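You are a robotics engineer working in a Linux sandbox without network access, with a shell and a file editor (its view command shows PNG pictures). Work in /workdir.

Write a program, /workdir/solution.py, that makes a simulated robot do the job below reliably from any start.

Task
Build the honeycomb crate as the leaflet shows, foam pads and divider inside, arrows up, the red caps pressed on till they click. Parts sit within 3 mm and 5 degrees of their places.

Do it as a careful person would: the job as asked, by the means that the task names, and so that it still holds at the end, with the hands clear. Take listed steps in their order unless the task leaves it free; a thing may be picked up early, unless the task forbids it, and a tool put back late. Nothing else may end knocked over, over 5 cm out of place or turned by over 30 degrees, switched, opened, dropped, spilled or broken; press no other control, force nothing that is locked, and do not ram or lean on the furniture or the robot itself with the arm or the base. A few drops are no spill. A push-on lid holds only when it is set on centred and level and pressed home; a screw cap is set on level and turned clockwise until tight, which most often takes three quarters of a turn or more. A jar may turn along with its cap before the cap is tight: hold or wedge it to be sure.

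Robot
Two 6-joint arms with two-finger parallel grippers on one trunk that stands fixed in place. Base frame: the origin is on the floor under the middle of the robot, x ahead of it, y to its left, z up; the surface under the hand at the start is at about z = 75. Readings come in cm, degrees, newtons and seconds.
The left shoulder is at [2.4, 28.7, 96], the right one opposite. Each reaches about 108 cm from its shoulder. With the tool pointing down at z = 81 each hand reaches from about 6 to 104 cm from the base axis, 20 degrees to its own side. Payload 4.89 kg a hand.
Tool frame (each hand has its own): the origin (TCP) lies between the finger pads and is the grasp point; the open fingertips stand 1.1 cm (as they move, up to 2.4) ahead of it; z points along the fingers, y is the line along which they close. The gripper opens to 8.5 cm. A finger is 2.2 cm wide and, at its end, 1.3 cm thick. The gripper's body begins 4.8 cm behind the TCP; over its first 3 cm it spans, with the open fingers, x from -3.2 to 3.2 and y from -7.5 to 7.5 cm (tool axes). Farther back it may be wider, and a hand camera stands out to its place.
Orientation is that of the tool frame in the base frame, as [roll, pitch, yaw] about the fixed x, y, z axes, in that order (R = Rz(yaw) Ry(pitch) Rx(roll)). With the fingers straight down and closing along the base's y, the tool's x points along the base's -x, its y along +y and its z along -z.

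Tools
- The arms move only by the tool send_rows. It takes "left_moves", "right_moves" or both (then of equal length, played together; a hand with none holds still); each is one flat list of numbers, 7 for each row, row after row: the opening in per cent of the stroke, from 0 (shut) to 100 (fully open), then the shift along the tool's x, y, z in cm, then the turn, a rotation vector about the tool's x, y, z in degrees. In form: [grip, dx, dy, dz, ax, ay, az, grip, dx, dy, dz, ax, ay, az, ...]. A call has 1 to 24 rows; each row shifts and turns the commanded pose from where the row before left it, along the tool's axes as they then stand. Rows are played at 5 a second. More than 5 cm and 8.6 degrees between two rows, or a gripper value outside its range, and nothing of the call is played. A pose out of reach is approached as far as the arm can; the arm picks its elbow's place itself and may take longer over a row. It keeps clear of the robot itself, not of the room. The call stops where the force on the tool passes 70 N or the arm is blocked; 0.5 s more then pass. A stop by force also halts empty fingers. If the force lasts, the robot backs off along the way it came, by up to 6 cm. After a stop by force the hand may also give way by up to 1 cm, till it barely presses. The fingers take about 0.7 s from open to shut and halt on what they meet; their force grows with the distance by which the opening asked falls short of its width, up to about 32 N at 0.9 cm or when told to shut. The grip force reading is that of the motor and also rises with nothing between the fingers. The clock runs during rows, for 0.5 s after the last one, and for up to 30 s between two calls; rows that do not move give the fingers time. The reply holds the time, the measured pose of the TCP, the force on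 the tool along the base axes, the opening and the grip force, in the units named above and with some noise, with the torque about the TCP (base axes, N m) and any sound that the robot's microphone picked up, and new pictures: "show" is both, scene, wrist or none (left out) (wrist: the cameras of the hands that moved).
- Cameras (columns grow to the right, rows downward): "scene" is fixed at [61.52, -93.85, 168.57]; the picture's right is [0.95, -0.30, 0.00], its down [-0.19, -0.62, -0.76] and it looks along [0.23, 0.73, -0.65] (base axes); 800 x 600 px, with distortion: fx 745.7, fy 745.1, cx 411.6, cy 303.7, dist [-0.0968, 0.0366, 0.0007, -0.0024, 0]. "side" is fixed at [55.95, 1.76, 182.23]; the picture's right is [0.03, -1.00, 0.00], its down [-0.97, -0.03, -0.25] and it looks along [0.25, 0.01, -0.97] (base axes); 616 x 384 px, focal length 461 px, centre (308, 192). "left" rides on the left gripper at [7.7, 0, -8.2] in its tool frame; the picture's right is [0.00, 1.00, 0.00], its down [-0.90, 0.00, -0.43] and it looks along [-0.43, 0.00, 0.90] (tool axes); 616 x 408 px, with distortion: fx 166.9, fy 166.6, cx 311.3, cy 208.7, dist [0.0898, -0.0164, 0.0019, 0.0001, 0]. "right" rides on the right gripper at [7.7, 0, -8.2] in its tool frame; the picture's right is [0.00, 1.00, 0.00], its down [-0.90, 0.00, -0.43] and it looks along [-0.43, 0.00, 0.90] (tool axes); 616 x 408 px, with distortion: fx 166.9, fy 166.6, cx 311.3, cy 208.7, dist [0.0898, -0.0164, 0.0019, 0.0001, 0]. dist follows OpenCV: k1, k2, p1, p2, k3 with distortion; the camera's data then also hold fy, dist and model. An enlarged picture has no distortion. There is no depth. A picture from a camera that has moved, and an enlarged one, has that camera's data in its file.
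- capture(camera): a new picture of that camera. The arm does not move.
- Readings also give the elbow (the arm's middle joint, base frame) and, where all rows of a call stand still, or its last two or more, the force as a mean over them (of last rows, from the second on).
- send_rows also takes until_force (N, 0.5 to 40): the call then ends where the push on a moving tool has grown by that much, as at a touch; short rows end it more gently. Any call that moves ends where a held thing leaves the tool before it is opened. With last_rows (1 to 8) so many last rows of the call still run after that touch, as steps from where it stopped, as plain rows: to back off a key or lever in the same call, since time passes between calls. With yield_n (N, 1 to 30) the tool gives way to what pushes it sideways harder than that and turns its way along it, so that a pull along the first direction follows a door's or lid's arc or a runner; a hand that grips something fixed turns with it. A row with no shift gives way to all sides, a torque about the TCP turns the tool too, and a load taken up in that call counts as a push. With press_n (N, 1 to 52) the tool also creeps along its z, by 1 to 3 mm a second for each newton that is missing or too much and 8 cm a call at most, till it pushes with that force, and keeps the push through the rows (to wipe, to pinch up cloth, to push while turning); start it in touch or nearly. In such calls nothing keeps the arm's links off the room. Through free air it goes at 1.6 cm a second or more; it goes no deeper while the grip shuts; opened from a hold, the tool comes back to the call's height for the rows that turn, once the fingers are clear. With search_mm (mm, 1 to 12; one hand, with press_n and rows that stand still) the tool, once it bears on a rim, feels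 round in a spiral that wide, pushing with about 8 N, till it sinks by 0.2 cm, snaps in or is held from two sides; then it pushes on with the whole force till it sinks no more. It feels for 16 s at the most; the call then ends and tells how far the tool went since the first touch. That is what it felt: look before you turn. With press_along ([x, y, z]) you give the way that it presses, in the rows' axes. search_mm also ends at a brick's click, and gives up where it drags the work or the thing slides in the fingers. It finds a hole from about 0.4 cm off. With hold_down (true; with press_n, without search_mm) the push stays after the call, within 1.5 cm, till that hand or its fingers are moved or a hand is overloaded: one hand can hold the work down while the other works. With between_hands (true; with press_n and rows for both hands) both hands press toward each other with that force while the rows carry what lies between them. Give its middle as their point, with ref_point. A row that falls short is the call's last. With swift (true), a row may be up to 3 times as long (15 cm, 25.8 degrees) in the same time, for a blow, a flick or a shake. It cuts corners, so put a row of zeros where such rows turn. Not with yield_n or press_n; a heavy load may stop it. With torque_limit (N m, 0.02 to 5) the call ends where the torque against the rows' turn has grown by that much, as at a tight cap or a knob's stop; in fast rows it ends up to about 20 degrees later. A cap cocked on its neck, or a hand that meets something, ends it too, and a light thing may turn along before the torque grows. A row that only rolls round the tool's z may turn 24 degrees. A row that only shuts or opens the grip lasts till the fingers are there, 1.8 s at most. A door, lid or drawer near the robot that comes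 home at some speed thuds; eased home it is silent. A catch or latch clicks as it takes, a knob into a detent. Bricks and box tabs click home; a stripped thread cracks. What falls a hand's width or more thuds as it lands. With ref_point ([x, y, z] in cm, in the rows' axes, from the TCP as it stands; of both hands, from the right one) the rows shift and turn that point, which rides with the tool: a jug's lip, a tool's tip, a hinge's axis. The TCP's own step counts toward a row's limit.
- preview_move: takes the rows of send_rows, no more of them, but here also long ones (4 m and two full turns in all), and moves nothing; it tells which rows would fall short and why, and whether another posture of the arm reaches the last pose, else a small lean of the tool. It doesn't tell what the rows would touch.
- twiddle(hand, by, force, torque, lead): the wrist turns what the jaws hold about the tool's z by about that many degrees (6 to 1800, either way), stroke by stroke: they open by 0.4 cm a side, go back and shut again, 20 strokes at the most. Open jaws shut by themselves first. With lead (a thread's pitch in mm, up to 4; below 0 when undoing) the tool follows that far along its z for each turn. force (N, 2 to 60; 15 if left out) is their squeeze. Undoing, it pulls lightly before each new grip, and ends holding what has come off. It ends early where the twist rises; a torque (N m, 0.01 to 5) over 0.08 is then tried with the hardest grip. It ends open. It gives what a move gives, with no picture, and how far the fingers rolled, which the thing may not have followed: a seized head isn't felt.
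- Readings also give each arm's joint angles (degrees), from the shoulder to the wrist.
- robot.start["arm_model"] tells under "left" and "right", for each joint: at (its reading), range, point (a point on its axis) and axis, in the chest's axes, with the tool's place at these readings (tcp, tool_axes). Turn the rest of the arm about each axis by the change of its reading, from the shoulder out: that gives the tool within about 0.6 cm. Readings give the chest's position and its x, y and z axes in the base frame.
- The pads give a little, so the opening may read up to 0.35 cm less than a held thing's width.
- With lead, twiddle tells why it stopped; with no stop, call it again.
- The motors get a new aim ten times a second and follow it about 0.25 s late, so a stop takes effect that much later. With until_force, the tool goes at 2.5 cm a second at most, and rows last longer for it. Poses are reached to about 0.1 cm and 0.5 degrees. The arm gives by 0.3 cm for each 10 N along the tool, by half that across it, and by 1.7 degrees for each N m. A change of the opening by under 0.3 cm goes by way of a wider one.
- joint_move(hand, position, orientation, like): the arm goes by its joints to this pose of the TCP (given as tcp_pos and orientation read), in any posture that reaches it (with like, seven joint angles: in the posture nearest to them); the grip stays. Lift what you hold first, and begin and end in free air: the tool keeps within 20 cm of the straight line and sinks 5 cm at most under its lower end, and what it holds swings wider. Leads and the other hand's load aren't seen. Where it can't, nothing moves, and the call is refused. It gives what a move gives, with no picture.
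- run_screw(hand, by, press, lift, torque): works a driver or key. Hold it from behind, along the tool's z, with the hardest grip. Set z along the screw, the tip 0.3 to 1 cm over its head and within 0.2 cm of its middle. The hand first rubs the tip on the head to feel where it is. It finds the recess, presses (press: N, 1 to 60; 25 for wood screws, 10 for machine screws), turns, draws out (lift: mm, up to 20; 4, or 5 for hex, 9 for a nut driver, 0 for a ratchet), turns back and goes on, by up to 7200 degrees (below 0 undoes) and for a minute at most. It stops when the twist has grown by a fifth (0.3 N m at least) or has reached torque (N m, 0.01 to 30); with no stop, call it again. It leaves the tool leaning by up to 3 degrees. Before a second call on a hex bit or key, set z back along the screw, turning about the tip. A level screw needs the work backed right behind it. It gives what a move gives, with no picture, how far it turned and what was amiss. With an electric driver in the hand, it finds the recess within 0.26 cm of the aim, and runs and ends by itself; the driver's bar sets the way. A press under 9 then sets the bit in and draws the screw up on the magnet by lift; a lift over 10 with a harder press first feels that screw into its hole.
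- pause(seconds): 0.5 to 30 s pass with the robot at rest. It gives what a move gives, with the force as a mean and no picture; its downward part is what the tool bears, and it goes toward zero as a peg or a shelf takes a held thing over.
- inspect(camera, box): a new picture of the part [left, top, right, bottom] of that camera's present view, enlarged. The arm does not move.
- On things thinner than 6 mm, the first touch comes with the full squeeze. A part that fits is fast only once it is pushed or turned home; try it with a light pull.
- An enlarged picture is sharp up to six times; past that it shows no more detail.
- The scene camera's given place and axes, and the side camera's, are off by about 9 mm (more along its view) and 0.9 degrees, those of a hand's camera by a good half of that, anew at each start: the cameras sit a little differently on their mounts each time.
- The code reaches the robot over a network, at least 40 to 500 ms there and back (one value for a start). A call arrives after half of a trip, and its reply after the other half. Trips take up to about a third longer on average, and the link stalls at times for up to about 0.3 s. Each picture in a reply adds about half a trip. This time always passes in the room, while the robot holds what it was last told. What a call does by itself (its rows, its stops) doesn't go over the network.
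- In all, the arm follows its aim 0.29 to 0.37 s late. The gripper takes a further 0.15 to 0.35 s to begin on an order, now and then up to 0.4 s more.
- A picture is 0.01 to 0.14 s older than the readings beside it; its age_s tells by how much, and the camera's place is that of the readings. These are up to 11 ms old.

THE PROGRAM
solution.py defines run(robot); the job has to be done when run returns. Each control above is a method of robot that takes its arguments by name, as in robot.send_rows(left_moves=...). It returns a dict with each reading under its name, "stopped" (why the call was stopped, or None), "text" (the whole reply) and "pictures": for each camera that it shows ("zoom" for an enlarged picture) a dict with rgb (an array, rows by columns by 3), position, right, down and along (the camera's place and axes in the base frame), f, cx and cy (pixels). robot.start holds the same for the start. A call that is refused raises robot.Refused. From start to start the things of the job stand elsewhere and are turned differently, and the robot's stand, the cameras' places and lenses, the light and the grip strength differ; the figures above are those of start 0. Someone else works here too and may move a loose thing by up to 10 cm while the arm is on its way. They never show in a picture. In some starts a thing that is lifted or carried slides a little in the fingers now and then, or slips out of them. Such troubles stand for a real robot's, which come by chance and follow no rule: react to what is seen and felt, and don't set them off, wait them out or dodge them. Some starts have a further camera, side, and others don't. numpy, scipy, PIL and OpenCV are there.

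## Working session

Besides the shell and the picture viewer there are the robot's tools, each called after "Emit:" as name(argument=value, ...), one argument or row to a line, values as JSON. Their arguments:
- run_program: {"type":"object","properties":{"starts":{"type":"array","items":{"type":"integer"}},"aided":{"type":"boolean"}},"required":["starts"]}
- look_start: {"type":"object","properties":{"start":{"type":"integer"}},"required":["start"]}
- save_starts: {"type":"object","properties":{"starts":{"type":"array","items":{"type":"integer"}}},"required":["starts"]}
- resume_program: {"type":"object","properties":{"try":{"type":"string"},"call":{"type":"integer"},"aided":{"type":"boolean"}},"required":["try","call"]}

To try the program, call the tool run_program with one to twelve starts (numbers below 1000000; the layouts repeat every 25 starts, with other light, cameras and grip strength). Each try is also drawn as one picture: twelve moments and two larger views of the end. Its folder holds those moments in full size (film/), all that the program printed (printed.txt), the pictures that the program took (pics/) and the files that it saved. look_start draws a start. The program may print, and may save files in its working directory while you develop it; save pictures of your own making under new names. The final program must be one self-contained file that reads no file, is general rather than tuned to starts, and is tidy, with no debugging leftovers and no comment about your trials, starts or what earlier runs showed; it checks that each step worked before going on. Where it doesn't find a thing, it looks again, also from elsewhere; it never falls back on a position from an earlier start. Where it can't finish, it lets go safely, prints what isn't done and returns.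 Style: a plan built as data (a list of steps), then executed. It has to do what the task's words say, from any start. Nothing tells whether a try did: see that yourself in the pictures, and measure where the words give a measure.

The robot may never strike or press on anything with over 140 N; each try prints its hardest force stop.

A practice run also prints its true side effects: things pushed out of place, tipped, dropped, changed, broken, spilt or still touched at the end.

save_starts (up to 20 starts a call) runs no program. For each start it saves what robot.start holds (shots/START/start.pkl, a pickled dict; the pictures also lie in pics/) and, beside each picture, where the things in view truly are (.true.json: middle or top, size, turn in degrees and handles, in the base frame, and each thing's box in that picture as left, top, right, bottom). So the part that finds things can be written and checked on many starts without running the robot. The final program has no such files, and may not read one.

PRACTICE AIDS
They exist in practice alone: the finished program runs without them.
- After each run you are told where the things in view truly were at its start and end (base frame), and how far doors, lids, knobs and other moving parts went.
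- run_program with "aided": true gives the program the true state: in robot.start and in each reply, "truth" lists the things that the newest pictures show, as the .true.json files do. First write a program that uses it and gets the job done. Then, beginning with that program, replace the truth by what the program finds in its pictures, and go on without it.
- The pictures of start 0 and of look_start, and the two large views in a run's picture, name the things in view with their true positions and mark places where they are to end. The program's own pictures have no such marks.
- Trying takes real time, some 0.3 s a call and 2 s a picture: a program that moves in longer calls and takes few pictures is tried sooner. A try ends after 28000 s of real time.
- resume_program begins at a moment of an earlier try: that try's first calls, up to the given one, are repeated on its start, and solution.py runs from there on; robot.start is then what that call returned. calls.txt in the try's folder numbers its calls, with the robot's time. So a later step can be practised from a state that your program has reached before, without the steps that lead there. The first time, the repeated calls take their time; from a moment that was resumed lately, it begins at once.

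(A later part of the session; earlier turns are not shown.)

Emit:
run_program(
  starts=[312,313,314,315,316,317,318,319,320,321,322,323],
)

```text
start 312: the program ran to its end; ended at 1100 s after 570 calls; force stops 0; side effects: none; picture: runs/056_start312/film.png
truly, at the start (base frame, cm): corner post middle [90.5, -16.0, 82.1], turned -90.0 degrees; corner post middle [90.5, -20.0, 82.1], turned 0.0 degrees; corner post middle [89.5, -25.0, 82.1], turned 90.0 degrees; corner post middle [89.5, -31.0, 82.1], turned 180.0 degrees; short wall middle [66.4, -24.5, 80.8], turned -90.0 degrees; short wall middle [69.7, -24.5, 80.8], turned -90.0 degrees; white divider middle [73.0, -24.5, 80.0], turned -90.0 degrees; long wall middle [76.3, -24.5, 80.8], turned -90.0 degrees; long wall middle [79.6, -24.5, 80.8], turned -90.0 degrees; foam pad middle [89.9, 28.5, 76.0], turned -89.0 degrees; foam pad middle [102.8, 30.4, 76.0], turned -62.0 degrees; crate lid middle [73.5, 37.3, 77.2], turned -80.0 degrees; corner cap middle [91.4, 17.0, 75.9], turned 10.0 degrees; corner cap middle [89.8, 5.7, 75.9], turned -7.0 degrees; corner cap middle [89.9, 0.3, 75.9], turned -5.0 degrees; corner cap middle [90.7, -8.6, 75.9], turned -3.0 degrees
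truly, at the end (base frame, cm): corner post middle [81.8, -6.1, 86.6], turned 90.0 degrees; corner post middle [68.4, -6.1, 86.6], turned 0.0 degrees; corner post middle [81.8, 13.8, 86.6], turned 180.0 degrees; corner post middle [68.5, 13.8, 86.6], turned -90.0 degrees; short wall middle [75.1, -6.6, 85.3], turned -180.0 degrees; short wall middle [75.1, 14.4, 85.3], turned 0.0 degrees; white divider middle [75.1, 4.0, 84.5], turned -90.0 degrees; long wall middle [67.9, 3.9, 85.3], turned -90.0 degrees; long wall middle [82.3, 3.9, 85.3], turned -90.0 degrees; foam pad middle [78.9, 3.9, 81.3], turned -89.0 degrees; foam pad middle [71.4, 4.0, 81.3], turned -90.0 degrees; crate lid middle [75.1, 3.8, 92.5], turned -90.0 degrees; corner cap middle [67.9, 14.4, 92.7], turned 0.0 degrees; corner cap middle [82.3, 14.4, 92.7], turned -21.0 degrees; corner cap middle [67.9, -6.6, 92.7], turned 95.0 degrees; corner cap middle [82.3, -6.6, 92.7], turned 0.0 degrees
The crate is built.

start 313: the program ran to its end; ended at 1311 s after 632 calls; force stops 0; side effects: none; picture: runs/056_start313/film.png
truly, at the start (base frame, cm): corner post middle [90.5, -16.0, 82.1], turned -90.0 degrees; corner post middle [90.5, -20.0, 82.1], turned 0.0 degrees; corner post middle [89.5, -25.0, 82.1], turned 90.0 degrees; corner post middle [89.5, -31.0, 82.1], turned 180.0 degrees; short wall middle [66.4, -24.5, 80.8], turned -90.0 degrees; short wall middle [69.7, -24.5, 80.8], turned -90.0 degrees; white divider middle [73.0, -24.5, 80.0], turned -90.0 degrees; long wall middle [76.3, -24.5, 80.8], turned -90.0 degrees; long wall middle [79.6, -24.5, 80.8], turned -90.0 degrees; foam pad middle [89.2, 31.7, 76.0], turned -94.0 degrees; foam pad middle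 [96.4, 31.5, 76.0], turned -92.0 degrees; crate lid middle [74.9, 36.1, 77.2], turned -92.0 degrees; corner cap middle [96.8, 2.5, 75.9], turned 3.0 degrees; corner cap middle [91.4, 12.6, 75.9], turned -21.0 degrees; corner cap middle [89.9, 7.2, 75.9], turned -17.0 degrees; corner cap middle [93.9, -6.7, 75.9], turned -2.0 degrees
truly, at the end (base frame, cm): corner post middle [81.8, 14.0, 86.6], turned 180.0 degrees; corner post middle [68.5, -5.8, 86.6], turned 0.0 degrees; corner post middle [81.8, -5.8, 86.6], turned 86.0 degrees; corner post middle [68.5, 14.1, 86.6], turned -90.0 degrees; short wall middle [75.1, -6.3, 85.3], turned 0.0 degrees; short wall middle [75.2, 14.6, 85.3], turned 0.0 degrees; white divider middle [75.2, 4.0, 84.5], turned -90.0 degrees; long wall middle [68.0, 4.1, 85.3], turned -90.0 degrees; long wall middle [82.4, 4.1, 85.3], turned -90.0 degrees; foam pad middle [78.9, 4.0, 81.3], turned -90.0 degrees; foam pad middle [71.5, 4.1, 81.3], turned -90.0 degrees; crate lid middle [75.2, 4.0, 92.5], turned -90.0 degrees; corner cap middle [82.4, 14.5, 92.7], turned -8.0 degrees; corner cap middle [68.0, 14.6, 92.7], turned -24.0 degrees; corner cap middle [68.0, -6.4, 92.7], turned 8.0 degrees; corner cap middle [82.4, -6.4, 92.7], turned 25.0 degrees
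The crate is built.

start 314: the program ran to its end; ended at 1569 s after 648 calls; force stops 0; side effects: none; picture: runs/056_start314/film.png
truly, at the start (base frame, cm): corner post middle [90.5, -16.0, 82.1], turned -90.0 degrees; corner post middle [90.5, -20.0, 82.1], turned 0.0 degrees; corner post middle [89.5, -25.0, 82.1], turned 90.0 degrees; corner post middle [89.5, -31.0, 82.1], turned 180.0 degrees; short wall middle [66.4, -24.5, 80.8], turned -90.0 degrees; short wall middle [69.7, -24.5, 80.8], turned -90.0 degrees; white divider middle [73.0, -24.5, 80.0], turned -90.0 degrees; long wall middle [76.3, -24.5, 80.8], turned -90.0 degrees; long wall middle [79.6, -24.5, 80.8], turned -90.0 degrees; foam pad middle [89.2, 31.0, 76.0], turned -89.0 degrees; foam pad middle [97.5, 28.5, 76.0], turned -88.0 degrees; crate lid middle [73.6, 38.1, 77.2], turned -101.0 degrees; corner cap middle [90.5, 14.8, 75.9], turned 1.0 degrees; corner cap middle [92.7, 9.8, 75.9], turned -15.0 degrees; corner cap middle [90.1, 2.6, 75.9], turned -2.0 degrees; corner cap middle [96.1, 0.4, 75.9], turned -23.0 degrees
truly, at the end (base frame, cm): corner post middle [81.7, -5.9, 86.6], turned 90.0 degrees; corner post middle [68.5, -5.9, 86.6], turned 0.0 degrees; corner post middle [81.7, 14.1, 86.6], turned 180.0 degrees; corner post middle [68.5, 14.1, 86.6], turned -90.0 degrees; short wall middle [75.1, -6.4, 85.3], turned 180.0 degrees; short wall middle [75.1, 14.6, 85.3], turned 0.0 degrees; white divider middle [75.1, 4.0, 84.5], turned -90.0 degrees; long wall middle [67.9, 4.1, 85.3], turned -90.0 degrees; long wall middle [82.3, 4.1, 85.3], turned -90.0 degrees; foam pad middle [78.7, 4.2, 81.3], turned -90.0 degrees; foam pad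 middle [71.5, 4.0, 81.3], turned -91.0 degrees; crate lid middle [75.1, 4.1, 92.5], turned -90.0 degrees; corner cap middle [67.9, 14.6, 92.7], turned -18.0 degrees; corner cap middle [82.3, 14.6, 92.7], turned -20.0 degrees; corner cap middle [67.9, -6.4, 92.7], turned -13.0 degrees; corner cap middle [82.3, -6.4, 92.7], turned -57.0 degrees
the post slipped out of the fingers; trying again
the long wall slipped out of the fingers; trying again
The crate is built.

start 315: the program ran to its end; ended at 1025 s after 546 calls; force stops 0; side effects: none; picture: runs/056_start315/film.png
truly, at the start (base frame, cm): corner post middle [90.5, -16.0, 82.1], turned -90.0 degrees; corner post middle [90.5, -20.0, 82.1], turned 0.0 degrees; corner post middle [89.5, -25.0, 82.1], turned 90.0 degrees; corner post middle [89.5, -31.0, 82.1], turned 180.0 degrees; short wall middle [66.4, -24.5, 80.8], turned -90.0 degrees; short wall middle [69.7, -24.5, 80.8], turned -90.0 degrees; white divider middle [73.0, -24.5, 80.0], turned -90.0 degrees; long wall middle [76.3, -24.5, 80.8], turned -90.0 degrees; long wall middle [79.6, -24.5, 80.8], turned -90.0 degrees; foam pad middle [89.3, 28.2, 76.0], turned -87.0 degrees; foam pad middle [96.6, 29.1, 76.0], turned -91.0 degrees; crate lid middle [73.7, 36.8, 77.2], turned -82.0 degrees; corner cap middle [94.3, 16.3, 75.9], turned -9.0 degrees; corner cap middle [90.8, 11.2, 75.9], turned 4.0 degrees; corner cap middle [90.0, -0.6, 75.9], turned 0.0 degrees; corner cap middle [96.8, -0.3, 75.9], turned 33.0 degrees
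truly, at the end (base frame, cm): corner post middle [81.7, 14.0, 86.6], turned -180.0 degrees; corner post middle [68.4, -5.9, 86.6], turned 0.0 degrees; corner post middle [81.8, -5.8, 86.6], turned 87.0 degrees; corner post middle [68.4, 14.1, 86.6], turned -90.0 degrees; short wall middle [75.1, -6.4, 85.3], turned -179.0 degrees; short wall middle [75.0, 14.6, 85.3], turned 0.0 degrees; white divider middle [75.1, 4.1, 84.5], turned -90.0 degrees; long wall middle [67.9, 4.1, 85.3], turned -90.0 degrees; long wall middle [82.3, 4.1, 85.3], turned -90.0 degrees; foam pad middle [78.9, 4.0, 81.3], turned -90.0 degrees; foam pad middle [71.5, 4.1, 81.3], turned -90.0 degrees; crate lid middle [75.1, 4.1, 92.5], turned -90.0 degrees; corner cap middle [67.9, 14.6, 92.7], turned -20.0 degrees; corner cap middle [82.3, 14.6, 92.7], turned -10.0 degrees; corner cap middle [82.3, -6.4, 92.7], turned -13.0 degrees; corner cap middle [67.9, -6.5, 92.7], turned 44.0 degrees
The crate is built.

start 316: the program ran to its end; ended at 1074 s after 566 calls; force stops 0; side effects: none; picture: runs/056_start316/film.png
truly, at the start (base frame, cm): corner post middle [90.5, -16.0, 82.1], turned -90.0 degrees; corner post middle [90.5, -20.0, 82.1], turned 0.0 degrees; corner post middle [89.5, -25.0, 82.1], turned 90.0 degrees; corner post middle [89.5, -31.0, 82.1], turned 180.0 degrees; short wall middle [66.4, -24.5, 80.8], turned -90.0 degrees; short wall middle [69.7, -24.5, 80.8], turned -90.0 degrees; white divider middle [73.0, -24.5, 80.0], turned -90.0 degrees; long wall middle [76.3, -24.5, 80.8], turned -90.0 degrees; long wall middle [79.6, -24.5, 80.8], turned -90.0 degrees; foam pad middle [88.8, 32.0, 76.0], turned -83.0 degrees; foam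 pad middle [97.0, 31.0, 76.0], turned -90.0 degrees; crate lid middle [72.1, 34.1, 77.2], turned -90.0 degrees; corner cap middle [90.1, 12.0, 75.9], turned 20.0 degrees; corner cap middle [95.9, 5.9, 75.9], turned -19.0 degrees; corner cap middle [91.6, -0.5, 75.9], turned -2.0 degrees; corner cap middle [91.3, -6.3, 75.9], turned -15.0 degrees
truly, at the end (base frame, cm): corner post middle [81.7, 13.9, 86.6], turned 179.0 degrees; corner post middle [68.4, -6.1, 86.6], turned -2.0 degrees; corner post middle [81.7, -6.1, 86.6], turned 93.0 degrees; corner post middle [68.4, 13.8, 86.6], turned -90.0 degrees; short wall middle [75.1, -6.7, 85.3], turned 0.0 degrees; short wall middle [75.1, 14.4, 85.3], turned -180.0 degrees; white divider middle [75.1, 3.6, 84.5], turned -90.0 degrees; long wall middle [67.9, 3.9, 85.3], turned -90.0 degrees; long wall middle [82.2, 3.9, 85.3], turned -90.0 degrees; foam pad middle [78.8, 3.9, 81.3], turned -90.0 degrees; foam pad middle [71.5, 3.9, 81.3], turned -90.0 degrees; crate lid middle [75.1, 3.9, 92.5], turned -90.0 degrees; corner cap middle [67.9, 14.4, 92.7], turned 15.0 degrees; corner cap middle [67.9, -6.6, 92.7], turned 6.0 degrees; corner cap middle [82.3, 14.4, 92.7], turned -4.0 degrees; corner cap middle [82.3, -6.6, 92.7], turned 39.0 degrees
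The crate is built.

start 317: the program ran to its end; ended at 1134 s after 576 calls; force stops 0; side effects: none; picture: runs/056_start317/film.png
truly, at the start (base frame, cm): corner post middle [90.5, -16.0, 82.1], turned -90.0 degrees; corner post middle [90.5, -20.0, 82.1], turned 0.0 degrees; corner post middle [89.5, -25.0, 82.1], turned 90.0 degrees; corner post middle [89.5, -31.0, 82.1], turned 180.0 degrees; short wall middle [66.4, -24.5, 80.8], turned -90.0 degrees; short wall middle [69.7, -24.5, 80.8], turned -90.0 degrees; white divider middle [73.0, -24.5, 80.0], turned -90.0 degrees; long wall middle [76.3, -24.5, 80.8], turned -90.0 degrees; long wall middle [79.6, -24.5, 80.8], turned -90.0 degrees; foam pad middle [89.2, 28.9, 76.0], turned -97.0 degrees; foam pad middle [97.8, 31.8, 76.0], turned -100.0 degrees; crate lid middle [73.6, 34.3, 77.2], turned -85.0 degrees; corner cap middle [92.0, 14.1, 75.9], turned -1.0 degrees; corner cap middle [93.8, 7.5, 75.9], turned -25.0 degrees; corner cap middle [93.4, 1.6, 75.9], turned 24.0 degrees; corner cap middle [90.1, -4.8, 75.9], turned -26.0 degrees
truly, at the end (base frame, cm): corner post middle [81.8, 13.8, 86.6], turned -179.0 degrees; corner post middle [68.5, -6.1, 86.6], turned 0.0 degrees; corner post middle [81.7, -6.1, 86.6], turned 90.0 degrees; corner post middle [68.5, 13.9, 86.6], turned -90.0 degrees; short wall middle [75.1, -6.6, 85.3], turned 0.0 degrees; short wall middle [75.1, 14.4, 85.3], turned 0.0 degrees; white divider middle [75.1, 3.8, 84.5], turned -90.0 degrees; long wall middle [67.9, 3.9, 85.3], turned -90.0 degrees; long wall middle [82.3, 3.9, 85.3], turned -90.0 degrees; foam pad middle [78.8, 3.9, 81.3], turned -90.0 degrees; foam pad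 middle [71.4, 4.0, 81.3], turned -90.0 degrees; crate lid middle [75.2, 3.9, 92.5], turned -90.0 degrees; corner cap middle [82.3, 14.4, 92.7], turned -10.0 degrees; corner cap middle [68.0, 14.4, 92.7], turned -39.0 degrees; corner cap middle [67.9, -6.6, 92.7], turned 25.0 degrees; corner cap middle [82.3, -6.6, 92.7], turned -6.0 degrees
The crate is built.

start 318: the program ran to its end; ended at 1030 s after 569 calls; force stops 0; side effects: none; picture: runs/056_start318/film.png
truly, at the start (base frame, cm): corner post middle [90.5, -16.0, 82.1], turned -90.0 degrees; corner post middle [90.5, -20.0, 82.1], turned 0.0 degrees; corner post middle [89.5, -25.0, 82.1], turned 90.0 degrees; corner post middle [89.5, -31.0, 82.1], turned 180.0 degrees; short wall middle [66.4, -24.5, 80.8], turned -90.0 degrees; short wall middle [69.7, -24.5, 80.8], turned -90.0 degrees; white divider middle [73.0, -24.5, 80.0], turned -90.0 degrees; long wall middle [76.3, -24.5, 80.8], turned -90.0 degrees; long wall middle [79.6, -24.5, 80.8], turned -90.0 degrees; foam pad middle [87.9, 28.0, 76.0], turned -77.0 degrees; foam pad middle [97.7, 28.9, 76.0], turned -86.0 degrees; crate lid middle [72.8, 34.4, 77.2], turned -91.0 degrees; corner cap middle [89.8, 16.3, 75.9], turned 3.0 degrees; corner cap middle [90.1, 10.1, 75.9], turned 25.0 degrees; corner cap middle [92.3, 0.5, 75.9], turned 0.0 degrees; corner cap middle [89.9, -5.7, 75.9], turned -16.0 degrees
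truly, at the end (base frame, cm): corner post middle [81.8, 14.0, 86.6], turned 179.0 degrees; corner post middle [68.6, -5.8, 86.6], turned 0.0 degrees; corner post middle [81.8, -5.9, 86.6], turned 89.0 degrees; corner post middle [68.5, 14.1, 86.6], turned -90.0 degrees; short wall middle [75.2, -6.4, 85.3], turned 180.0 degrees; short wall middle [75.2, 14.6, 85.3], turned 0.0 degrees; white divider middle [75.2, 4.1, 84.5], turned -90.0 degrees; long wall middle [68.0, 4.1, 85.3], turned -90.0 degrees; long wall middle [82.4, 4.1, 85.3], turned -90.0 degrees; foam pad middle [78.9, 4.0, 81.3], turned -90.0 degrees; foam pad middle [71.5, 4.1, 81.3], turned -89.0 degrees; crate lid middle [75.2, 4.0, 92.5], turned -90.0 degrees; corner cap middle [82.4, 14.6, 92.7], turned -4.0 degrees; corner cap middle [68.0, 14.6, 92.7], turned 11.0 degrees; corner cap middle [68.0, -6.4, 92.7], turned 26.0 degrees; corner cap middle [82.4, -6.4, 92.7], turned -16.0 degrees
The crate is built.

start 319: the program ran to its end; ended at 1483 s after 631 calls; force stops 0; side effects: none; picture: runs/056_start319/film.png
truly, at the start (base frame, cm): corner post middle [90.5, -16.0, 82.1], turned -90.0 degrees; corner post middle [90.5, -20.0, 82.1], turned 0.0 degrees; corner post middle [89.5, -25.0, 82.1], turned 90.0 degrees; corner post middle [89.5, -31.0, 82.1], turned 180.0 degrees; short wall middle [66.4, -24.5, 80.8], turned -90.0 degrees; short wall middle [69.7, -24.5, 80.8], turned -90.0 degrees; white divider middle [73.0, -24.5, 80.0], turned -90.0 degrees; long wall middle [76.3, -24.5, 80.8], turned -90.0 degrees; long wall middle [79.6, -24.5, 80.8], turned -90.0 degrees; foam pad middle [89.5, 31.0, 76.0], turned -82.0 degrees; foam pad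 middle [97.7, 31.9, 76.0], turned -89.0 degrees; crate lid middle [74.3, 35.2, 77.2], turned -92.0 degrees; corner cap middle [92.8, 16.8, 75.9], turned -39.0 degrees; corner cap middle [95.5, 11.1, 75.9], turned -13.0 degrees; corner cap middle [93.3, 5.6, 75.9], turned -3.0 degrees; corner cap middle [98.7, 5.0, 75.9], turned -6.0 degrees
truly, at the end (base frame, cm): corner post middle [81.8, -5.9, 86.6], turned 87.0 degrees; corner post middle [68.4, -5.8, 86.6], turned 3.0 degrees; corner post middle [81.8, 14.0, 86.6], turned 180.0 degrees; corner post middle [68.5, 14.0, 86.6], turned -90.0 degrees; short wall middle [75.2, 14.6, 85.3], turned 0.0 degrees; short wall middle [75.1, -6.4, 85.3], turned 0.0 degrees; white divider middle [75.2, 4.2, 84.5], turned -90.0 degrees; long wall middle [67.9, 4.1, 85.3], turned -91.0 degrees; long wall middle [82.4, 4.0, 85.3], turned -90.0 degrees; foam pad middle [78.8, 4.0, 81.3], turned -90.0 degrees; foam pad middle [71.5, 4.1, 81.3], turned -90.0 degrees; crate lid middle [75.2, 4.0, 92.5], turned -90.0 degrees; corner cap middle [68.0, 14.6, 92.7], turned -61.0 degrees; corner cap middle [82.4, 14.5, 92.7], turned 9.0 degrees; corner cap middle [67.9, -6.4, 92.7], turned -15.0 degrees; corner cap middle [82.3, -6.5, 92.7], turned -28.0 degrees
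the short wall is not where it was; trying again
The crate is built.

start 320: the program ran to its end; ended at 1122 s after 565 calls; force stops 0; side effects: none; picture: runs/056_start320/film.png
truly, at the start (base frame, cm): corner post middle [90.5, -16.0, 82.1], turned -90.0 degrees; corner post middle [90.5, -20.0, 82.1], turned 0.0 degrees; corner post middle [89.5, -25.0, 82.1], turned 90.0 degrees; corner post middle [89.5, -31.0, 82.1], turned 180.0 degrees; short wall middle [66.4, -24.5, 80.8], turned -90.0 degrees; short wall middle [69.7, -24.5, 80.8], turned -90.0 degrees; white divider middle [73.0, -24.5, 80.0], turned -90.0 degrees; long wall middle [76.3, -24.5, 80.8], turned -90.0 degrees; long wall middle [79.6, -24.5, 80.8], turned -90.0 degrees; foam pad middle [90.7, 32.6, 76.0], turned -90.0 degrees; foam pad middle [97.8, 33.4, 76.0], turned -93.0 degrees; crate lid middle [74.8, 34.5, 77.2], turned -85.0 degrees; corner cap middle [90.8, 13.3, 75.9], turned 9.0 degrees; corner cap middle [91.3, 6.2, 75.9], turned -26.0 degrees; corner cap middle [95.3, 0.5, 75.9], turned 11.0 degrees; corner cap middle [92.6, -7.9, 75.9], turned 38.0 degrees
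truly, at the end (base frame, cm): corner post middle [81.7, 14.0, 86.6], turned -180.0 degrees; corner post middle [68.4, -5.9, 86.6], turned 0.0 degrees; corner post middle [81.8, -5.8, 86.6], turned 86.0 degrees; corner post middle [68.5, 14.0, 86.6], turned -90.0 degrees; short wall middle [75.1, -6.4, 85.3], turned -179.0 degrees; short wall middle [75.1, 14.6, 85.3], turned -180.0 degrees; white divider middle [75.1, 4.1, 84.5], turned -90.0 degrees; long wall middle [67.9, 4.1, 85.3], turned -90.0 degrees; long wall middle [82.4, 4.1, 85.3], turned -90.0 degrees; foam pad middle [78.8, 4.0, 81.3], turned -90.0 degrees; foam pad middle [71.4, 4.0, 81.3], turned -91.0 degrees; crate lid middle [75.1, 4.0, 92.5], turned -90.0 degrees; corner cap middle [67.9, 14.6, 92.7], turned 1.0 degrees; corner cap middle [82.3, 14.6, 92.7], turned -40.0 degrees; corner cap middle [67.9, -6.4, 92.7], turned 66.0 degrees; corner cap middle [82.3, -6.4, 92.7], turned 41.0 degrees
The crate is built.

start 321: the program ran to its end; ended at 1109 s after 535 calls; force stops 0; side effects: none; picture: runs/056_start321/film.png
truly, at the start (base frame, cm): corner post middle [90.5, -16.0, 82.1], turned -90.0 degrees; corner post middle [90.5, -20.0, 82.1], turned 0.0 degrees; corner post middle [89.5, -25.0, 82.1], turned 90.0 degrees; corner post middle [89.5, -31.0, 82.1], turned 180.0 degrees; short wall middle [66.4, -24.5, 80.8], turned -90.0 degrees; short wall middle [69.7, -24.5, 80.8], turned -90.0 degrees; white divider middle [73.0, -24.5, 80.0], turned -90.0 degrees; long wall middle [76.3, -24.5, 80.8], turned -90.0 degrees; long wall middle [79.6, -24.5, 80.8], turned -90.0 degrees; foam pad middle [89.7, 35.8, 76.0], turned -94.0 degrees; foam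 pad middle [98.2, 33.2, 76.0], turned -89.0 degrees; crate lid middle [75.1, 38.1, 77.2], turned -87.0 degrees; corner cap middle [92.7, 19.4, 75.9], turned -9.0 degrees; corner cap middle [92.4, 8.9, 75.9], turned 23.0 degrees; corner cap middle [92.7, 2.6, 75.9], turned -21.0 degrees; corner cap middle [91.3, -7.9, 75.9], turned 25.0 degrees
truly, at the end (base frame, cm): corner post middle [81.7, 14.0, 86.6], turned 180.0 degrees; corner post middle [68.4, -5.9, 86.6], turned 0.0 degrees; corner post middle [81.7, -5.9, 86.6], turned 90.0 degrees; corner post middle [68.5, 14.0, 86.6], turned -90.0 degrees; short wall middle [75.1, -6.4, 85.3], turned 180.0 degrees; short wall middle [75.1, 14.6, 85.3], turned 0.0 degrees; white divider middle [75.1, 4.2, 84.5], turned -90.0 degrees; long wall middle [67.9, 4.1, 85.3], turned -90.0 degrees; long wall middle [82.2, 4.0, 85.3], turned -90.0 degrees; foam pad middle [78.9, 4.0, 81.3], turned -90.0 degrees; foam pad middle [71.4, 4.1, 81.3], turned -90.0 degrees; crate lid middle [75.1, 4.0, 92.5], turned -90.0 degrees; corner cap middle [67.9, 14.6, 92.7], turned -19.0 degrees; corner cap middle [82.3, 14.6, 92.7], turned 9.0 degrees; corner cap middle [67.9, -6.4, 92.7], turned 28.0 degrees; corner cap middle [82.3, -6.4, 92.7], turned 30.0 degrees
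The crate is built.

start 322: the program ran to its end; ended at 1259 s after 641 calls; force stops 0; side effects: none; picture: runs/056_start322/film.png
truly, at the start (base frame, cm): corner post middle [90.5, -16.0, 82.1], turned -90.0 degrees; corner post middle [90.5, -20.0, 82.1], turned 0.0 degrees; corner post middle [89.5, -25.0, 82.1], turned 90.0 degrees; corner post middle [89.5, -31.0, 82.1], turned 180.0 degrees; short wall middle [66.4, -24.5, 80.8], turned -90.0 degrees; short wall middle [69.7, -24.5, 80.8], turned -90.0 degrees; white divider middle [73.0, -24.5, 80.0], turned -90.0 degrees; long wall middle [76.3, -24.5, 80.8], turned -90.0 degrees; long wall middle [79.6, -24.5, 80.8], turned -90.0 degrees; foam pad middle [89.5, 33.9, 76.0], turned -87.0 degrees; foam pad middle [97.0, 31.0, 76.0], turned -90.0 degrees; crate lid middle [73.8, 36.0, 77.2], turned -90.0 degrees; corner cap middle [91.0, 13.8, 75.9], turned 10.0 degrees; corner cap middle [93.6, 7.8, 75.9], turned 1.0 degrees; corner cap middle [95.7, 1.7, 75.9], turned -20.0 degrees; corner cap middle [94.2, -4.1, 75.9], turned -9.0 degrees
truly, at the end (base frame, cm): corner post middle [81.7, -6.0, 86.6], turned 90.0 degrees; corner post middle [68.4, -6.0, 86.6], turned 0.0 degrees; corner post middle [81.8, 13.9, 86.6], turned 180.0 degrees; corner post middle [68.5, 13.9, 86.6], turned -90.0 degrees; short wall middle [75.0, -6.6, 85.3], turned 0.0 degrees; short wall middle [75.1, 14.4, 85.3], turned -180.0 degrees; white divider middle [75.1, 3.9, 84.5], turned -90.0 degrees; long wall middle [67.9, 3.9, 85.3], turned -90.0 degrees; long wall middle [82.3, 3.9, 85.3], turned -90.0 degrees; foam pad middle [78.8, 4.0, 81.3], turned -90.0 degrees; foam pad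 middle [71.4, 4.0, 81.3], turned -90.0 degrees; crate lid middle [75.2, 3.9, 92.5], turned -90.0 degrees; corner cap middle [82.3, 14.4, 92.7], turned 5.0 degrees; corner cap middle [67.9, 14.4, 92.7], turned -13.0 degrees; corner cap middle [67.9, -6.6, 92.7], turned 35.0 degrees; corner cap middle [82.3, -6.6, 92.7], turned -8.0 degrees
the post is not where it was; trying again
The crate is built.

start 323: the program ran to its end; ended at 1082 s after 576 calls; force stops 0; side effects: none; picture: runs/056_start323/film.png
truly, at the start (base frame, cm): corner post middle [90.5, -16.0, 82.1], turned -90.0 degrees; corner post middle [90.5, -20.0, 82.1], turned 0.0 degrees; corner post middle [89.5, -25.0, 82.1], turned 90.0 degrees; corner post middle [89.5, -31.0, 82.1], turned 180.0 degrees; short wall middle [66.4, -24.5, 80.8], turned -90.0 degrees; short wall middle [69.7, -24.5, 80.8], turned -90.0 degrees; white divider middle [73.0, -24.5, 80.0], turned -90.0 degrees; long wall middle [76.3, -24.5, 80.8], turned -90.0 degrees; long wall middle [79.6, -24.5, 80.8], turned -90.0 degrees; foam pad middle [86.8, 30.4, 76.0], turned -87.0 degrees; foam pad middle [95.9, 32.0, 76.0], turned -79.0 degrees; crate lid middle [73.2, 34.3, 77.2], turned -90.0 degrees; corner cap middle [89.8, 16.2, 75.9], turned -13.0 degrees; corner cap middle [91.3, 9.3, 75.9], turned 8.0 degrees; corner cap middle [91.6, 3.3, 75.9], turned -19.0 degrees; corner cap middle [97.0, -4.0, 75.9], turned -33.0 degrees
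truly, at the end (base frame, cm): corner post middle [81.7, 14.1, 86.6], turned -180.0 degrees; corner post middle [68.4, -5.9, 86.6], turned 0.0 degrees; corner post middle [81.7, -5.9, 86.6], turned 90.0 degrees; corner post middle [68.4, 14.0, 86.6], turned -90.0 degrees; short wall middle [75.0, -6.4, 85.3], turned 0.0 degrees; short wall middle [75.0, 14.6, 85.3], turned 0.0 degrees; white divider middle [75.1, 4.1, 84.5], turned -90.0 degrees; long wall middle [67.9, 4.0, 85.3], turned -90.0 degrees; long wall middle [82.3, 4.1, 85.3], turned -90.0 degrees; foam pad middle [78.8, 4.0, 81.3], turned -90.0 degrees; foam pad middle [71.4, 4.1, 81.3], turned -89.0 degrees; crate lid middle [75.0, 4.0, 92.5], turned -90.0 degrees; corner cap middle [82.3, 14.6, 92.7], turned -20.0 degrees; corner cap middle [67.9, 14.5, 92.7], turned -7.0 degrees; corner cap middle [82.3, -6.5, 92.7], turned -24.0 degrees; corner cap middle [67.9, -6.4, 92.7], turned -19.0 degrees
The crate is built.
```

```bash
cd /workdir && cp solution.py dev/final_056.py && python3 dev/ends.py 056 && cat dev/ends.py | head -30
```

```text
import sys,glob,cv2,numpy as np
ims=[]
for d in sorted(glob.glob(f'/workdir/runs/{sys.argv[1]}_start*')):
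    f=sorted(glob.glob(d+'/film/*.png'))[-1]; im=cv2.imread(f)
    h=cv2.cvtColor(im,cv2.COLOR_BGR2HSV); m=((h[...,0]<6)|(h[...,0]>174))&(h[...,1]>140)&(h[...,2]>70)
    ys,xs=np.nonzero(m); cx,cy=int(np.median(xs)),int(np.median(ys))+35
    p=cv2.copyMakeBorder(im,150,150,150,150,cv2.BORDER_CONSTANT)[cy+50:cy+250,cx+50:cx+250]
    p=cv2.resize(p,(300,300),interpolation=cv2.INTER_CUBIC); cv2.putText(p,d.split('start')[-1],(4,18),0,0.6,(0,255,255),2); ims.append(p)
while len(ims)%4: ims.append(0*ims[0])
cv2.imwrite('/tmp/ends.png',np.vstack([np.hstack(ims[i:i+4]) for i in range(0,len(ims),4)]))
```

View /tmp/ends.png

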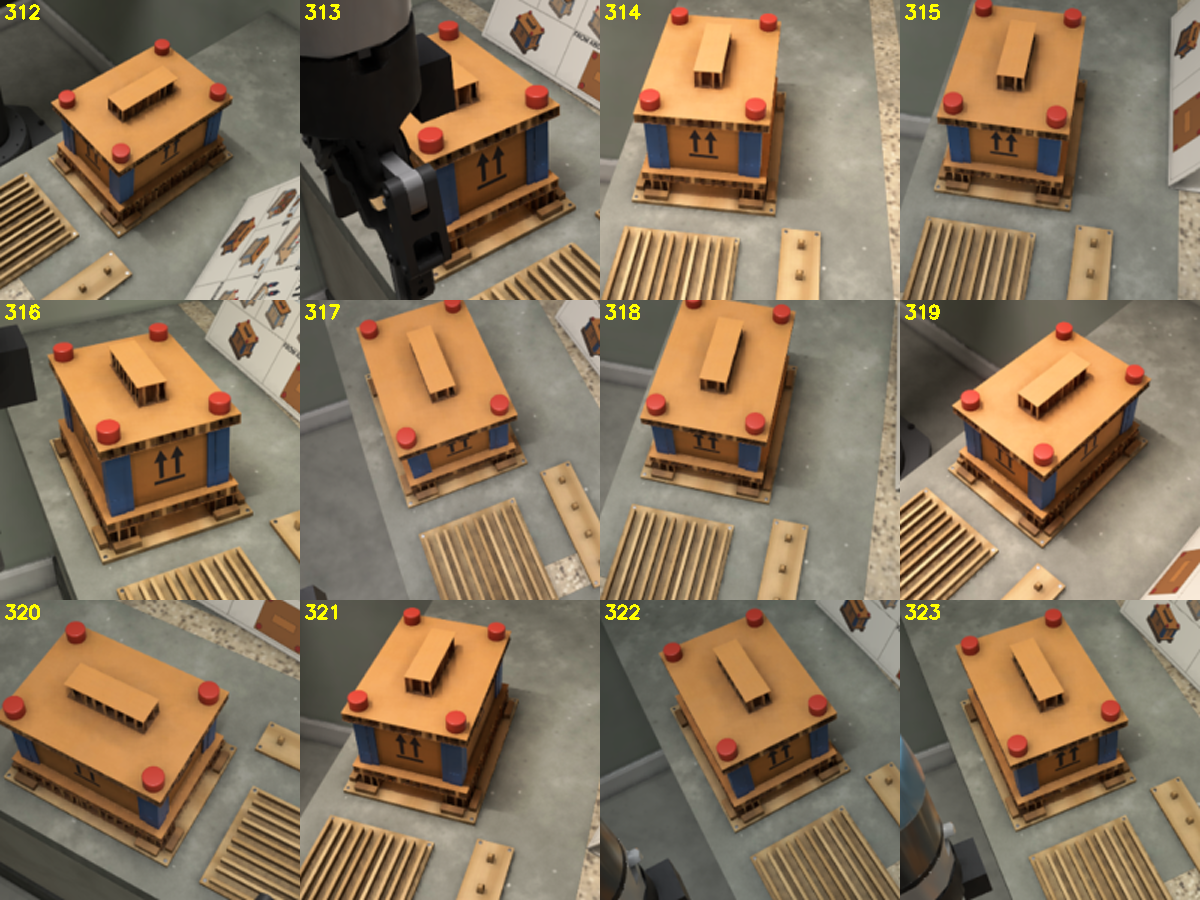

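```bash
cd /workdir && cat src/j_plan.py src/i_builder.py
```

```text
# ---------------------------------------------------------------- the plan

CORNERS = [shift(x * PEG_X, y * PEG_Y) @ turn(z=angle)
           for x, y, angle in ((1, 1, 180), (1, -1, 90), (-1, 1, 270), (-1, -1, 0))]
CHECK = ('look over the crate', Builder.check)


def fitting(title, shape, places):
    return [(title, Builder.fit_part, shape, place) for place in places]


ASSEMBLY = [
    *fitting('lay a foam pad', PAD, [shift(0, side * PAD_OFFSET) for side in (-1, 1)]),
    ('bring the caps within reach', Builder.bring_near, CAP),
    *fitting('set a corner post', POST, CORNERS),
    *fitting('stand the divider', DIVIDER, [shift()]),
    CHECK,
    *fitting('slide in a long wall', LONG_WALL, [shift(0, side * PEG_Y) for side in (-1, 1)]),
    CHECK,
    *fitting('slide in a short wall', SHORT_WALL,
             [shift(side * PEG_X) @ turn(z=90) for side in (1, -1)]),
    CHECK,
    *fitting('put on the lid', LID, [shift(z=WALL_HEIGHT)]),
    *fitting('press on a cap', CAP,
             [corner @ shift(z=WALL_HEIGHT + LID_THICKNESS) for corner in CORNERS]),
    CHECK,
]

PLAN = [
    ('find the base', Builder.find_base),
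    ('find the parts', Builder.find_parts,
     [step[2] for step in ASSEMBLY if step[1] is Builder.fit_part]),
    *ASSEMBLY,
]


def run(robot):
    builder = Builder(robot)
    for number, (_, action, *arguments) in enumerate(PLAN):
        try:
            action(builder, *arguments)
        except Exception as trouble:
            print(f'Stopped: {trouble}. Not done:', '; '.join(step[0] for step in PLAN[number:]))
            break
    else:
        print('The crate is built.')
    builder.withdraw()
# ---------------------------------------------------------------- building

ROUNDS = 24                 # of moves, for one step of the plan
PATIENCE = 8                # with troubles, for one step of the plan
ENTRY = {PAD: RAIL_HEIGHT, POST: PEG_HEIGHT, DIVIDER: RAIL_HEIGHT, LONG_WALL: WALL_HEIGHT,
         SHORT_WALL: WALL_HEIGHT, LID: PIN_TOP - WALL_HEIGHT,
         CAP: PIN_TOP - WALL_HEIGHT - LID_THICKNESS}
PLAY = {PAD: (0.16, 0.18, 2.5), DIVIDER: (0.2, 0.6, 6)}     # along, across and askew
GUIDED_PLAY = 0.6, 0.6, 6   # a part that looks no farther off is held in place by its guides
TIPPED = (20, 36, 90, 108)  # at such angles a cap may be let go, to turn it over by stages


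class Builder(Handler):
    """Brings the parts to their places, and puts right what goes wrong."""

    def __init__(self, robot):
        super().__init__(robot)
        self.assigned, self.shaken = [], False
        self.slides = []    # from where, and which way, parts have been shoved or dragged

    def best_grasp(self, things, targets):
        for thing in things:
            if thing.shape is CAP:
                self.orient(thing)
        return best_grasp(self, things, targets, self.chance)

    def orient(self, cap):
        """Of a round cap's poses, takes the one from which the grips lean a useful way."""
        outward = cap.middle - self.nearer_hand(cap.middle).shoulder
        outward = apply(turn(z=RANDOM.normal(0, 30 * self.chance)), outward * (1, 1, 0))
        way = -UP if abs(cap.pose[2, 2]) < 0.9 else outward
        spins = cap.pose @ spun(360)
        cap.pose = spins[np.argmax(spins[:, :3, 0] @ way)]

    def transfer(self, grasp):
        self.pick(grasp)
        self.deliver(grasp.hand, grasp.goal, grasp.entry)

    def free_spots(self, thing, count):
        """Points on the bench with room for a part, the handiest first."""
        cells = np.mgrid[-4:23, -10:41].reshape(2, -1).T
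        spots = np.c_[cells + self.base.pose[:2, 3], np.full(len(cells), self.bench)]
        probes = Boxes.spanning((0, 0, 0, 0, 0.5, 6)).at(twist(np.pad(spots, ((0, 0), (0, 3)))))
        room = probes.gaps(Boxes.join(self.solids(thing)), far=20.0)
        beside = probes.gaps(self.base.boxes, far=20.0)
        reach = np.linalg.norm(spots - self.hands[0].shoulder, axis=1)
        wanted = thing.shape.radius + 2.5
        merit = np.minimum(room, wanted) + 0.7 * np.minimum(beside, 9) - 0.1 * reach
        merit += RANDOM.uniform(0, 0.01 + self.chance, len(spots))
        chosen = []
        for index in np.argsort(-merit):
            if all(np.linalg.norm(spots[index] - spot) > 3 for spot in chosen):
                chosen.append(spots[index])
            if len(chosen) == count:
                break
        return chosen

    def rests(self, thing):
        """Where a part can be left for a while: upright, or for a cap also on its side."""
        shape = thing.shape
        others = [other.boxes for other in [self.base, *self.things]
                  if other is not thing and other.state in ('loose', 'built')]
        if shape in STANDING:
            family = BOARDS if shape in BOARDS else [POST]
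            homes = np.array([other.home for other in self.things if other.shape in family])
            poses = (homes[:, None] @ spun(4 // shape.turns)).reshape(-1, 4, 4)
            groups, entry = [poses], PEG_HEIGHT if shape is POST else RAIL_HEIGHT
        else:
            feet = np.concatenate([shift(*spot) @ spun(12) for spot in self.free_spots(thing, 3)])
            tipped = [np.concatenate([feet @ shape.lying(turn(y=sign * angle)) for sign in (1, -1)])
                      for angle in TIPPED]
            groups, entry = [feet] + (tipped if shape is CAP else []), 0.0
            others += self.fixtures
        groups = [poses[shape.solids.at(poses).gaps(Boxes.join(others)) > 0.7] for poses in groups]
        return [Target(poses, entry) for poses in groups if len(poses)]

    def shelve(self, hand):
        """Leaves the load at the handiest rest."""
        load, thing = hand.load, hand.load.thing
        for target in self.rests(thing):
            stops = Stops(self, hand, thing, target.poses @ inv(load.hold),
                          (load.width, load.release))
            index, cost = stops.best(RANDOM.uniform(0, self.chance, len(target.poses)))
            if cost < np.inf or thing.shape in STANDING:
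                self.lift(hand)
                return self.deliver(hand, target.poses[index], target.entry)

    def lay_down(self, hand):
        """Lowers the load onto the bench just as it is held."""
        thing = hand.load.thing
        for spot in [*self.free_spots(thing, 8), thing.home[:3, 3]]:
            way = spot - apply(hand.pose @ hand.load.hold, thing.shape.middle)
            above = shift(*way + (thing.shape.radius + 6) * UP) @ hand.pose
            if self.passage(hand).route(hand.pose, above):
                self.travel(hand, above)
                break
        if apply(hand.pose @ hand.load.hold, thing.shape.middle)[0] > self.front + 6:
            hand.feel(shift(z=self.bench - hand.pose[2, 3]) @ hand.pose, force=4)
            self.let_go(hand)

    def empty_hands(self):
        """Puts down whatever is held, to be looked at afresh."""
        things = [hand.load.thing for hand in self.hands if hand.load]
        for way in (self.shelve, self.shelve, self.lay_down, self.lay_down):
            for hand in self.hands:
                if hand.load:
                    with suppress(Trouble):
                        way(hand)
        for thing in things:
            if thing.state == 'held':
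                raise Trouble(f'the {thing.shape.name} cannot be put down', 2)
            thing.state = 'lost'

    def recover(self):
        """Empties the hands, finds what has gone astray, and sees if the crate has suffered."""
        self.empty_hands()
        for thing in sorted(self.things, key=lambda thing: thing.state != 'lost'):
            if thing.state == 'lost':
                self.shaken |= thing.place is not None
                self.relocate(thing)
        if self.shaken:
            self.review()

    def review(self):
        """Looks over the parts that are built in; those that have moved count as loose again."""
        built = [thing for thing in self.assigned if thing.state == 'built']
        walled = any(thing.shape is LONG_WALL for thing in self.assigned)
        if any(thing.shape is LID for thing in built):
            built = [thing for thing in built if thing.shape in (LID, CAP)]
        views = self.look(apply(self.base.pose, (0, 0, 4)), 16, 3) if built else []
        self.shaken = False
        if views:
            self.follow_base(views)
        for thing in built:
            matcher = Matcher(thing.shape, views, self.solids(thing))
            fit = matcher.fit(thing.pose, (0.3, 0.3, 0.2, 1, 1, 1), tries=300)
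            if fit.count > 100 and max(fit.edges, matcher.judge(thing.pose).edges) < 0.6:
                thing.state, thing.fast = 'lost', False
            elif fit.count > 100 and thing.shape in PLAY:
                fit = matcher.fit(thing.pose, (0.6, 0.6, 0, 0, 0, 4), tries=500)
                if fit.sure and not walled or fit.beats(matcher.judge(thing.pose), 0.15):
                    thing.pose, thing.state, thing.pushes = fit.pose, 'loose', 0

    def straighten(self, thing):
        """Stands up a post or a board that leans over in its holder; tells whether it has."""
        shape, foot = thing.shape, thing.pose[:3, 3]
        in_holder = any((np.abs(apply(inv(other.home), foot)) < (8, 0.8, 0.8)).all()
                        for other in self.things if other.shape in STANDING)
        if not (shape in STANDING and in_holder and 4 < tilt_of(thing.pose) < 22):
            return False
        top = apply(thing.pose, (0, 0, shape.size[2]))
        way = (foot - top) * (1, 1, 0)
        steps = np.array([(0, 0.3), (0, 0.6)] if shape is POST else
                         list(itertools.product((0, 2, -2, 4, -4), (0.4, 0.7))))
        spots = top + steps @ [thing.pose[:3, 0], unit(way)] + 0.1 * UP
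        pose = shift(*foot) @ turn(z=heading(thing.pose[:3, 0]))
        if not self.drag(thing, spots, way + 0.3 * unit(way), 0.1 * np.abs(steps).sum(1)):
            return False
        thing.pose, thing.state = pose, 'lost'
        return True

    def stays_up(self, thing, poses):
        """At which of the poses each quarter of a board that is borne now is still borne."""
        length, _, height = thing.shape.size
        ground, borne = Boxes.join([self.room(), *self.solids(thing)]), np.ones(len(poses), bool)
        for i, j in SIGNS * (thing.shape in BOARDS):
            span = (i, i * length / 2, -0.5, 0.5, height / 2 + j, height * (j > 0))
            quarter = Boxes.spanning(span)
            now, *then = quarter.at(shift(z=-0.5) @ [thing.pose, *poses]).gaps(ground) < 0
            borne &= np.array(then) >= now
        return borne

    def ways_out(self, thing):
        """Costs and level vectors by which a part can slide, best to where a hand gets at it."""
        axes = thing.pose[:3, :3].T[[0, 2]]
        own = turn(z=heading(axes[np.abs(axes[:, 2]).argmin()]))
        frames = np.r_[own @ spun(8), self.base.pose @ spun(4)]
        others = Boxes.join(self.solids(thing))
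        for direction in frames[:, :3, 0]:
            steps = np.outer(np.arange(0, 15, 0.75), direction * (1, 1, 0))
            poses = twist(np.pad(steps, ((0, 0), (0, 3)))) @ thing.pose
            room = thing.shape.solids.at(shift(z=0.5) @ poses).gaps(others)
            ahead, aside, _ = (thing.middle + steps - self.base.pose[:3, 3]).T
            outside = np.max([-10 - ahead, ahead - 17, -40 - aside, aside - 40], axis=0)
            free = np.cumprod((room > min(room[0], 0) - 0.15) & (outside <= max(outside[0], 0)))
            usable = np.nonzero(free & self.stays_up(thing, poses))[0][2:]
            best = next((min(index + 2, usable[-1]) for index in usable[::-2][::-1]
                         if can_take(self, thing, poses[index])), None)
            cost = 30 * sum(np.linalg.norm(start - thing.middle) < 1 and way @ direction > 0.75
                            for start, way in self.slides)
            cost += 10 * (1 - np.abs(direction @ own[:3, :2]).max()) * (thing.shape in BOARDS)
            if best is not None:
                yield cost + 0.2 * best, steps[best]
            elif len(usable) > 2:
                best = usable[room[usable].argmax()]
                yield cost + 20 - min(room[best], 3) - 0.2 * best, steps[best]

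    def draw_along(self, thing, way):
        """Drags a part, by a spot on top of it that is near its middle."""
        shape = thing.shape
        shares = np.r_[RANDOM.uniform(-0.4, 0.4, (24, 3)), np.zeros((1, 3))]
        eyes = apply(thing.pose, shape.middle + shape.size * shares) + 20 * UP
        depths = np.concatenate([thing.boxes.first_hits(eye, -UP[None]) for eye in eyes])
        spots = eyes[depths < np.inf] - np.outer(depths[depths < np.inf], UP)
        along, aside, _ = np.abs((spots - thing.middle) @ turn(z=heading(way))[:3, :3]).T
        costs = 0.2 * along + 0.6 * aside + RANDOM.uniform(0, 5 * self.chance, len(spots))
        return self.drag(thing, spots, way + 0.3 * unit(way), costs)

    def dislodge(self, thing):
        """Makes room for the fingers: stands up what leans, or slides the part into the open."""
        for other in sorted(self.things, key=lambda other: difference(other.pose, thing.pose)[0]):
            near = np.linalg.norm(other.middle - thing.middle) < 14
            if near and other.state == 'loose' and other.pushes < 2 and self.straighten(other):
                return
        means = (self.shove, 8 * (thing.shape is CAP)), (self.draw_along, 4)
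        attempts = [(cost + extra + RANDOM.uniform(0, 0.1 + 5 * self.chance), slide, way)
                    for cost, way in self.ways_out(thing) for slide, extra in means]
        for _, slide, way in sorted(attempts, key=lambda attempt: attempt[0])[:16]:
            start = thing.middle
            if slide(thing, way):
                self.slides.append((start, unit(way)))
                thing.state = 'lost'
                return
        raise Trouble(f'no hand can get at the {thing.shape.name}')

    def bring(self, things, place):
        """Sets one of the things in a place, or at least gets it into a better pose for that."""
        shape = things[0].shape
        poses, entry = shape.alike(self.base.pose @ place), ENTRY[shape]
        drops = [0.65 * (shape is PAD), entry - CAUGHT - 0.15]
        grasp = self.best_grasp(things, [Target(poses, entry, drop) for drop in drops])
        if not grasp and shape in STANDING:
            aloft = shift(*self.base.pose[:3, 3] + (-8, -12, 22) - things[0].middle)
            tipped = [shape.tipped(things[0].pose, x, 0, z)
                      for x, z in ((0, 0), (45, 0), (-45, 0), (0, 45), (0, -45))]
            grasp = self.best_grasp(things[:1], [Target(aloft @ tipped)])
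            grasp = grasp and replace(grasp, goal=poses[0], entry=entry)
        elif not grasp:
            grasp = self.best_grasp(things[:1], self.rests(things[0]))
        thing = grasp.thing if grasp else things[0]
        if thing.place is None:
            for other in things:
                other.place = None
            thing.place = place
            self.assigned = [other for other in self.assigned if other not in things] + [thing]
        if grasp:
            self.transfer(grasp)
        else:
            self.dislodge(thing)

    def spares(self, shape):
        return [thing for thing in self.things if thing.shape is shape and thing.place is None]

    def goal_of(self, thing):
        goals = thing.shape.alike(self.base.pose @ thing.place)
        return min(goals, key=lambda goal: difference(goal, thing.pose)[1])

    def true_up(self, thing, goal):
        """Shoves or drags a pad or the divider at the spot where it is farthest off."""
        ends = np.array([(5, 0, 0), (-5, 0, 0)])
        (along, first, _), (_, second, _) = apply(inv(goal) @ thing.pose, ends) - ends
        errors = [(along, 0, 0)] + [(first, 1, 5), (second, 1, -5)] * (thing.shape is PAD)
        off, axis, spot = max(errors, key=lambda error: abs(error[0]))
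        way, xs = -off * goal[:3, axis], np.arange(-6.0, 7.0)
        spots = apply(thing.pose, np.outer(xs, (1, 0, 0)) + thing.shape.size[2] * UP)
        hand = (thing.pushes % 3 < 2 and self.shove(thing, way, spot * np.sign(off))
                or self.drag(thing, spots, way, 0.3 * np.abs(xs - spot)))
        if hand:
            self.examine(hand, thing, goal)

    def advance(self, thing):
        """Does the next thing that a part needs to sit in its place."""
        shape, goal = thing.shape, self.goal_of(thing)
        off = np.abs(apply(inv(goal), thing.middle) - shape.middle)
        askew = difference(goal, thing.pose)[1] * (shape is not CAP)
        play = np.array(PLAY.get(shape, GUIDED_PLAY)) * (1 + 0.25 * min(thing.pushes, 3))
        down = thing.fast or shape is not CAP and shape.sits(thing.pose, goal)
        guided = off[:2].max() < 0.6 and off[2] < ENTRY[shape] - CAUGHT and tilt_of(thing.pose) < 15
        obstinate = thing.pushes >= 6 and thing is self.assigned[-1]    # and not yet hemmed in
        if down and (np.r_[off[:2], askew] < play).all():
            thing.state = 'built'
        elif down and shape in PLAY and off.max() < 3 and askew < 25 and not obstinate:
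            self.true_up(thing, goal)
        elif guided and shape is not PAD and not thing.pushes:
            self.press(thing, goal)
        else:
            others = [] if self.over_base(thing.middle) else self.spares(shape)
            self.bring([thing, *others], thing.place)

    def persist(self, next_move):
        """Makes moves till none is left, first of all for parts that are not yet in place."""
        self.troubles = 0
        for moves in range(ROUNDS):
            self.moves = moves
            try:
                self.recover()
                if any(thing.state == 'lost' for thing in self.things):
                    continue
                unsettled = [thing for thing in self.assigned if thing.state != 'built']
                if unsettled:
                    self.advance(unsettled[0])
                elif not next_move():
                    return
            except Trouble as trouble:
                self.troubles += trouble.weight
                if self.troubles >= PATIENCE:
                    raise
                print(f'{trouble}; trying again')
                if isinstance(trouble, Blocked):
                    self.park_empty_hands()
        raise Trouble('too many attempts have failed')

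    def fit_part(self, shape, place):
        """Takes a loose part of the shape and sets it in its place on the base."""
        def next_move():
            if any(thing.place is place for thing in self.assigned):
                return False
            self.bring(self.spares(shape), place)
            return True

        self.persist(next_move)

    def bring_near(self, shape):
        """Moves parts out from behind the base, where the crate would shut the hand out."""
        def next_move():
            behind = [thing for thing in self.things if thing.shape is shape
                      and thing.middle[1] < self.base.pose[1, 3] + 19]
            if behind:
                thing = max(behind, key=lambda thing: thing.middle[1])
                grasp = self.best_grasp([thing], self.rests(thing))
                if grasp:
                    self.transfer(grasp)
                else:
                    self.dislodge(thing)
            return behind

        self.persist(next_move)

    def check(self):
        """Looks over the crate and puts right what has moved."""
        self.shaken = True
        self.persist(lambda: False)

    def withdraw(self):
        """Lets go of everything and takes the hands away."""
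        try:
            self.empty_hands()
        except Trouble as trouble:
            print(trouble)
        self.park_empty_hands()
```

```bash
cd /workdir && ls runs/056_start313 && cat runs/056_start313/printed.txt && sed -n 1,40p src/a_geometry.py && grep -nE "open\(|pickle|imwrite|truth|np\.save|print\(" solution.py
```

```text
calls.txt
film
film.png
pics
printed.txt
solution.py
The crate is built.
"""Builds the honeycomb crate: pads, posts, divider, walls, lid and caps, in the leaflet's order.

The parts are found by fitting their drawn shapes to the pictures of the hand cameras, which are
first calibrated on the crate's base. Lengths are in cm, angles in degrees, forces in N.
"""
import itertools
import math
import os
from contextlib import suppress
from dataclasses import dataclass, field, replace
from functools import cached_property

os.environ.setdefault('OPENBLAS_NUM_THREADS', '1')

import cv2
import numpy as np
from scipy.ndimage import gaussian_filter1d
from scipy.optimize import least_squares
from scipy.spatial import ConvexHull
from scipy.spatial.transform import Rotation

RANDOM = np.random.default_rng(0)
UP = np.array([0.0, 0.0, 1.0])
SIGNS = list(itertools.product((1, -1), repeat=2))


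class Trouble(Exception):
    """Something did not go as planned: the message says what, and the weight how gravely."""

    def __init__(self, message, weight=1):
        super().__init__(message)
        self.weight = weight


class Blocked(Trouble):
    """A hand does not get to where it is sent."""


# ---------------------------------------------------------------- frames and boxes

2530:                print(f'{trouble}; trying again')
2571:            print(trouble)
2617:            print(f'Stopped: {trouble}. Not done:', '; '.join(step[0] for step in PLAN[number:]))
2620:        print('The crate is built.')
```

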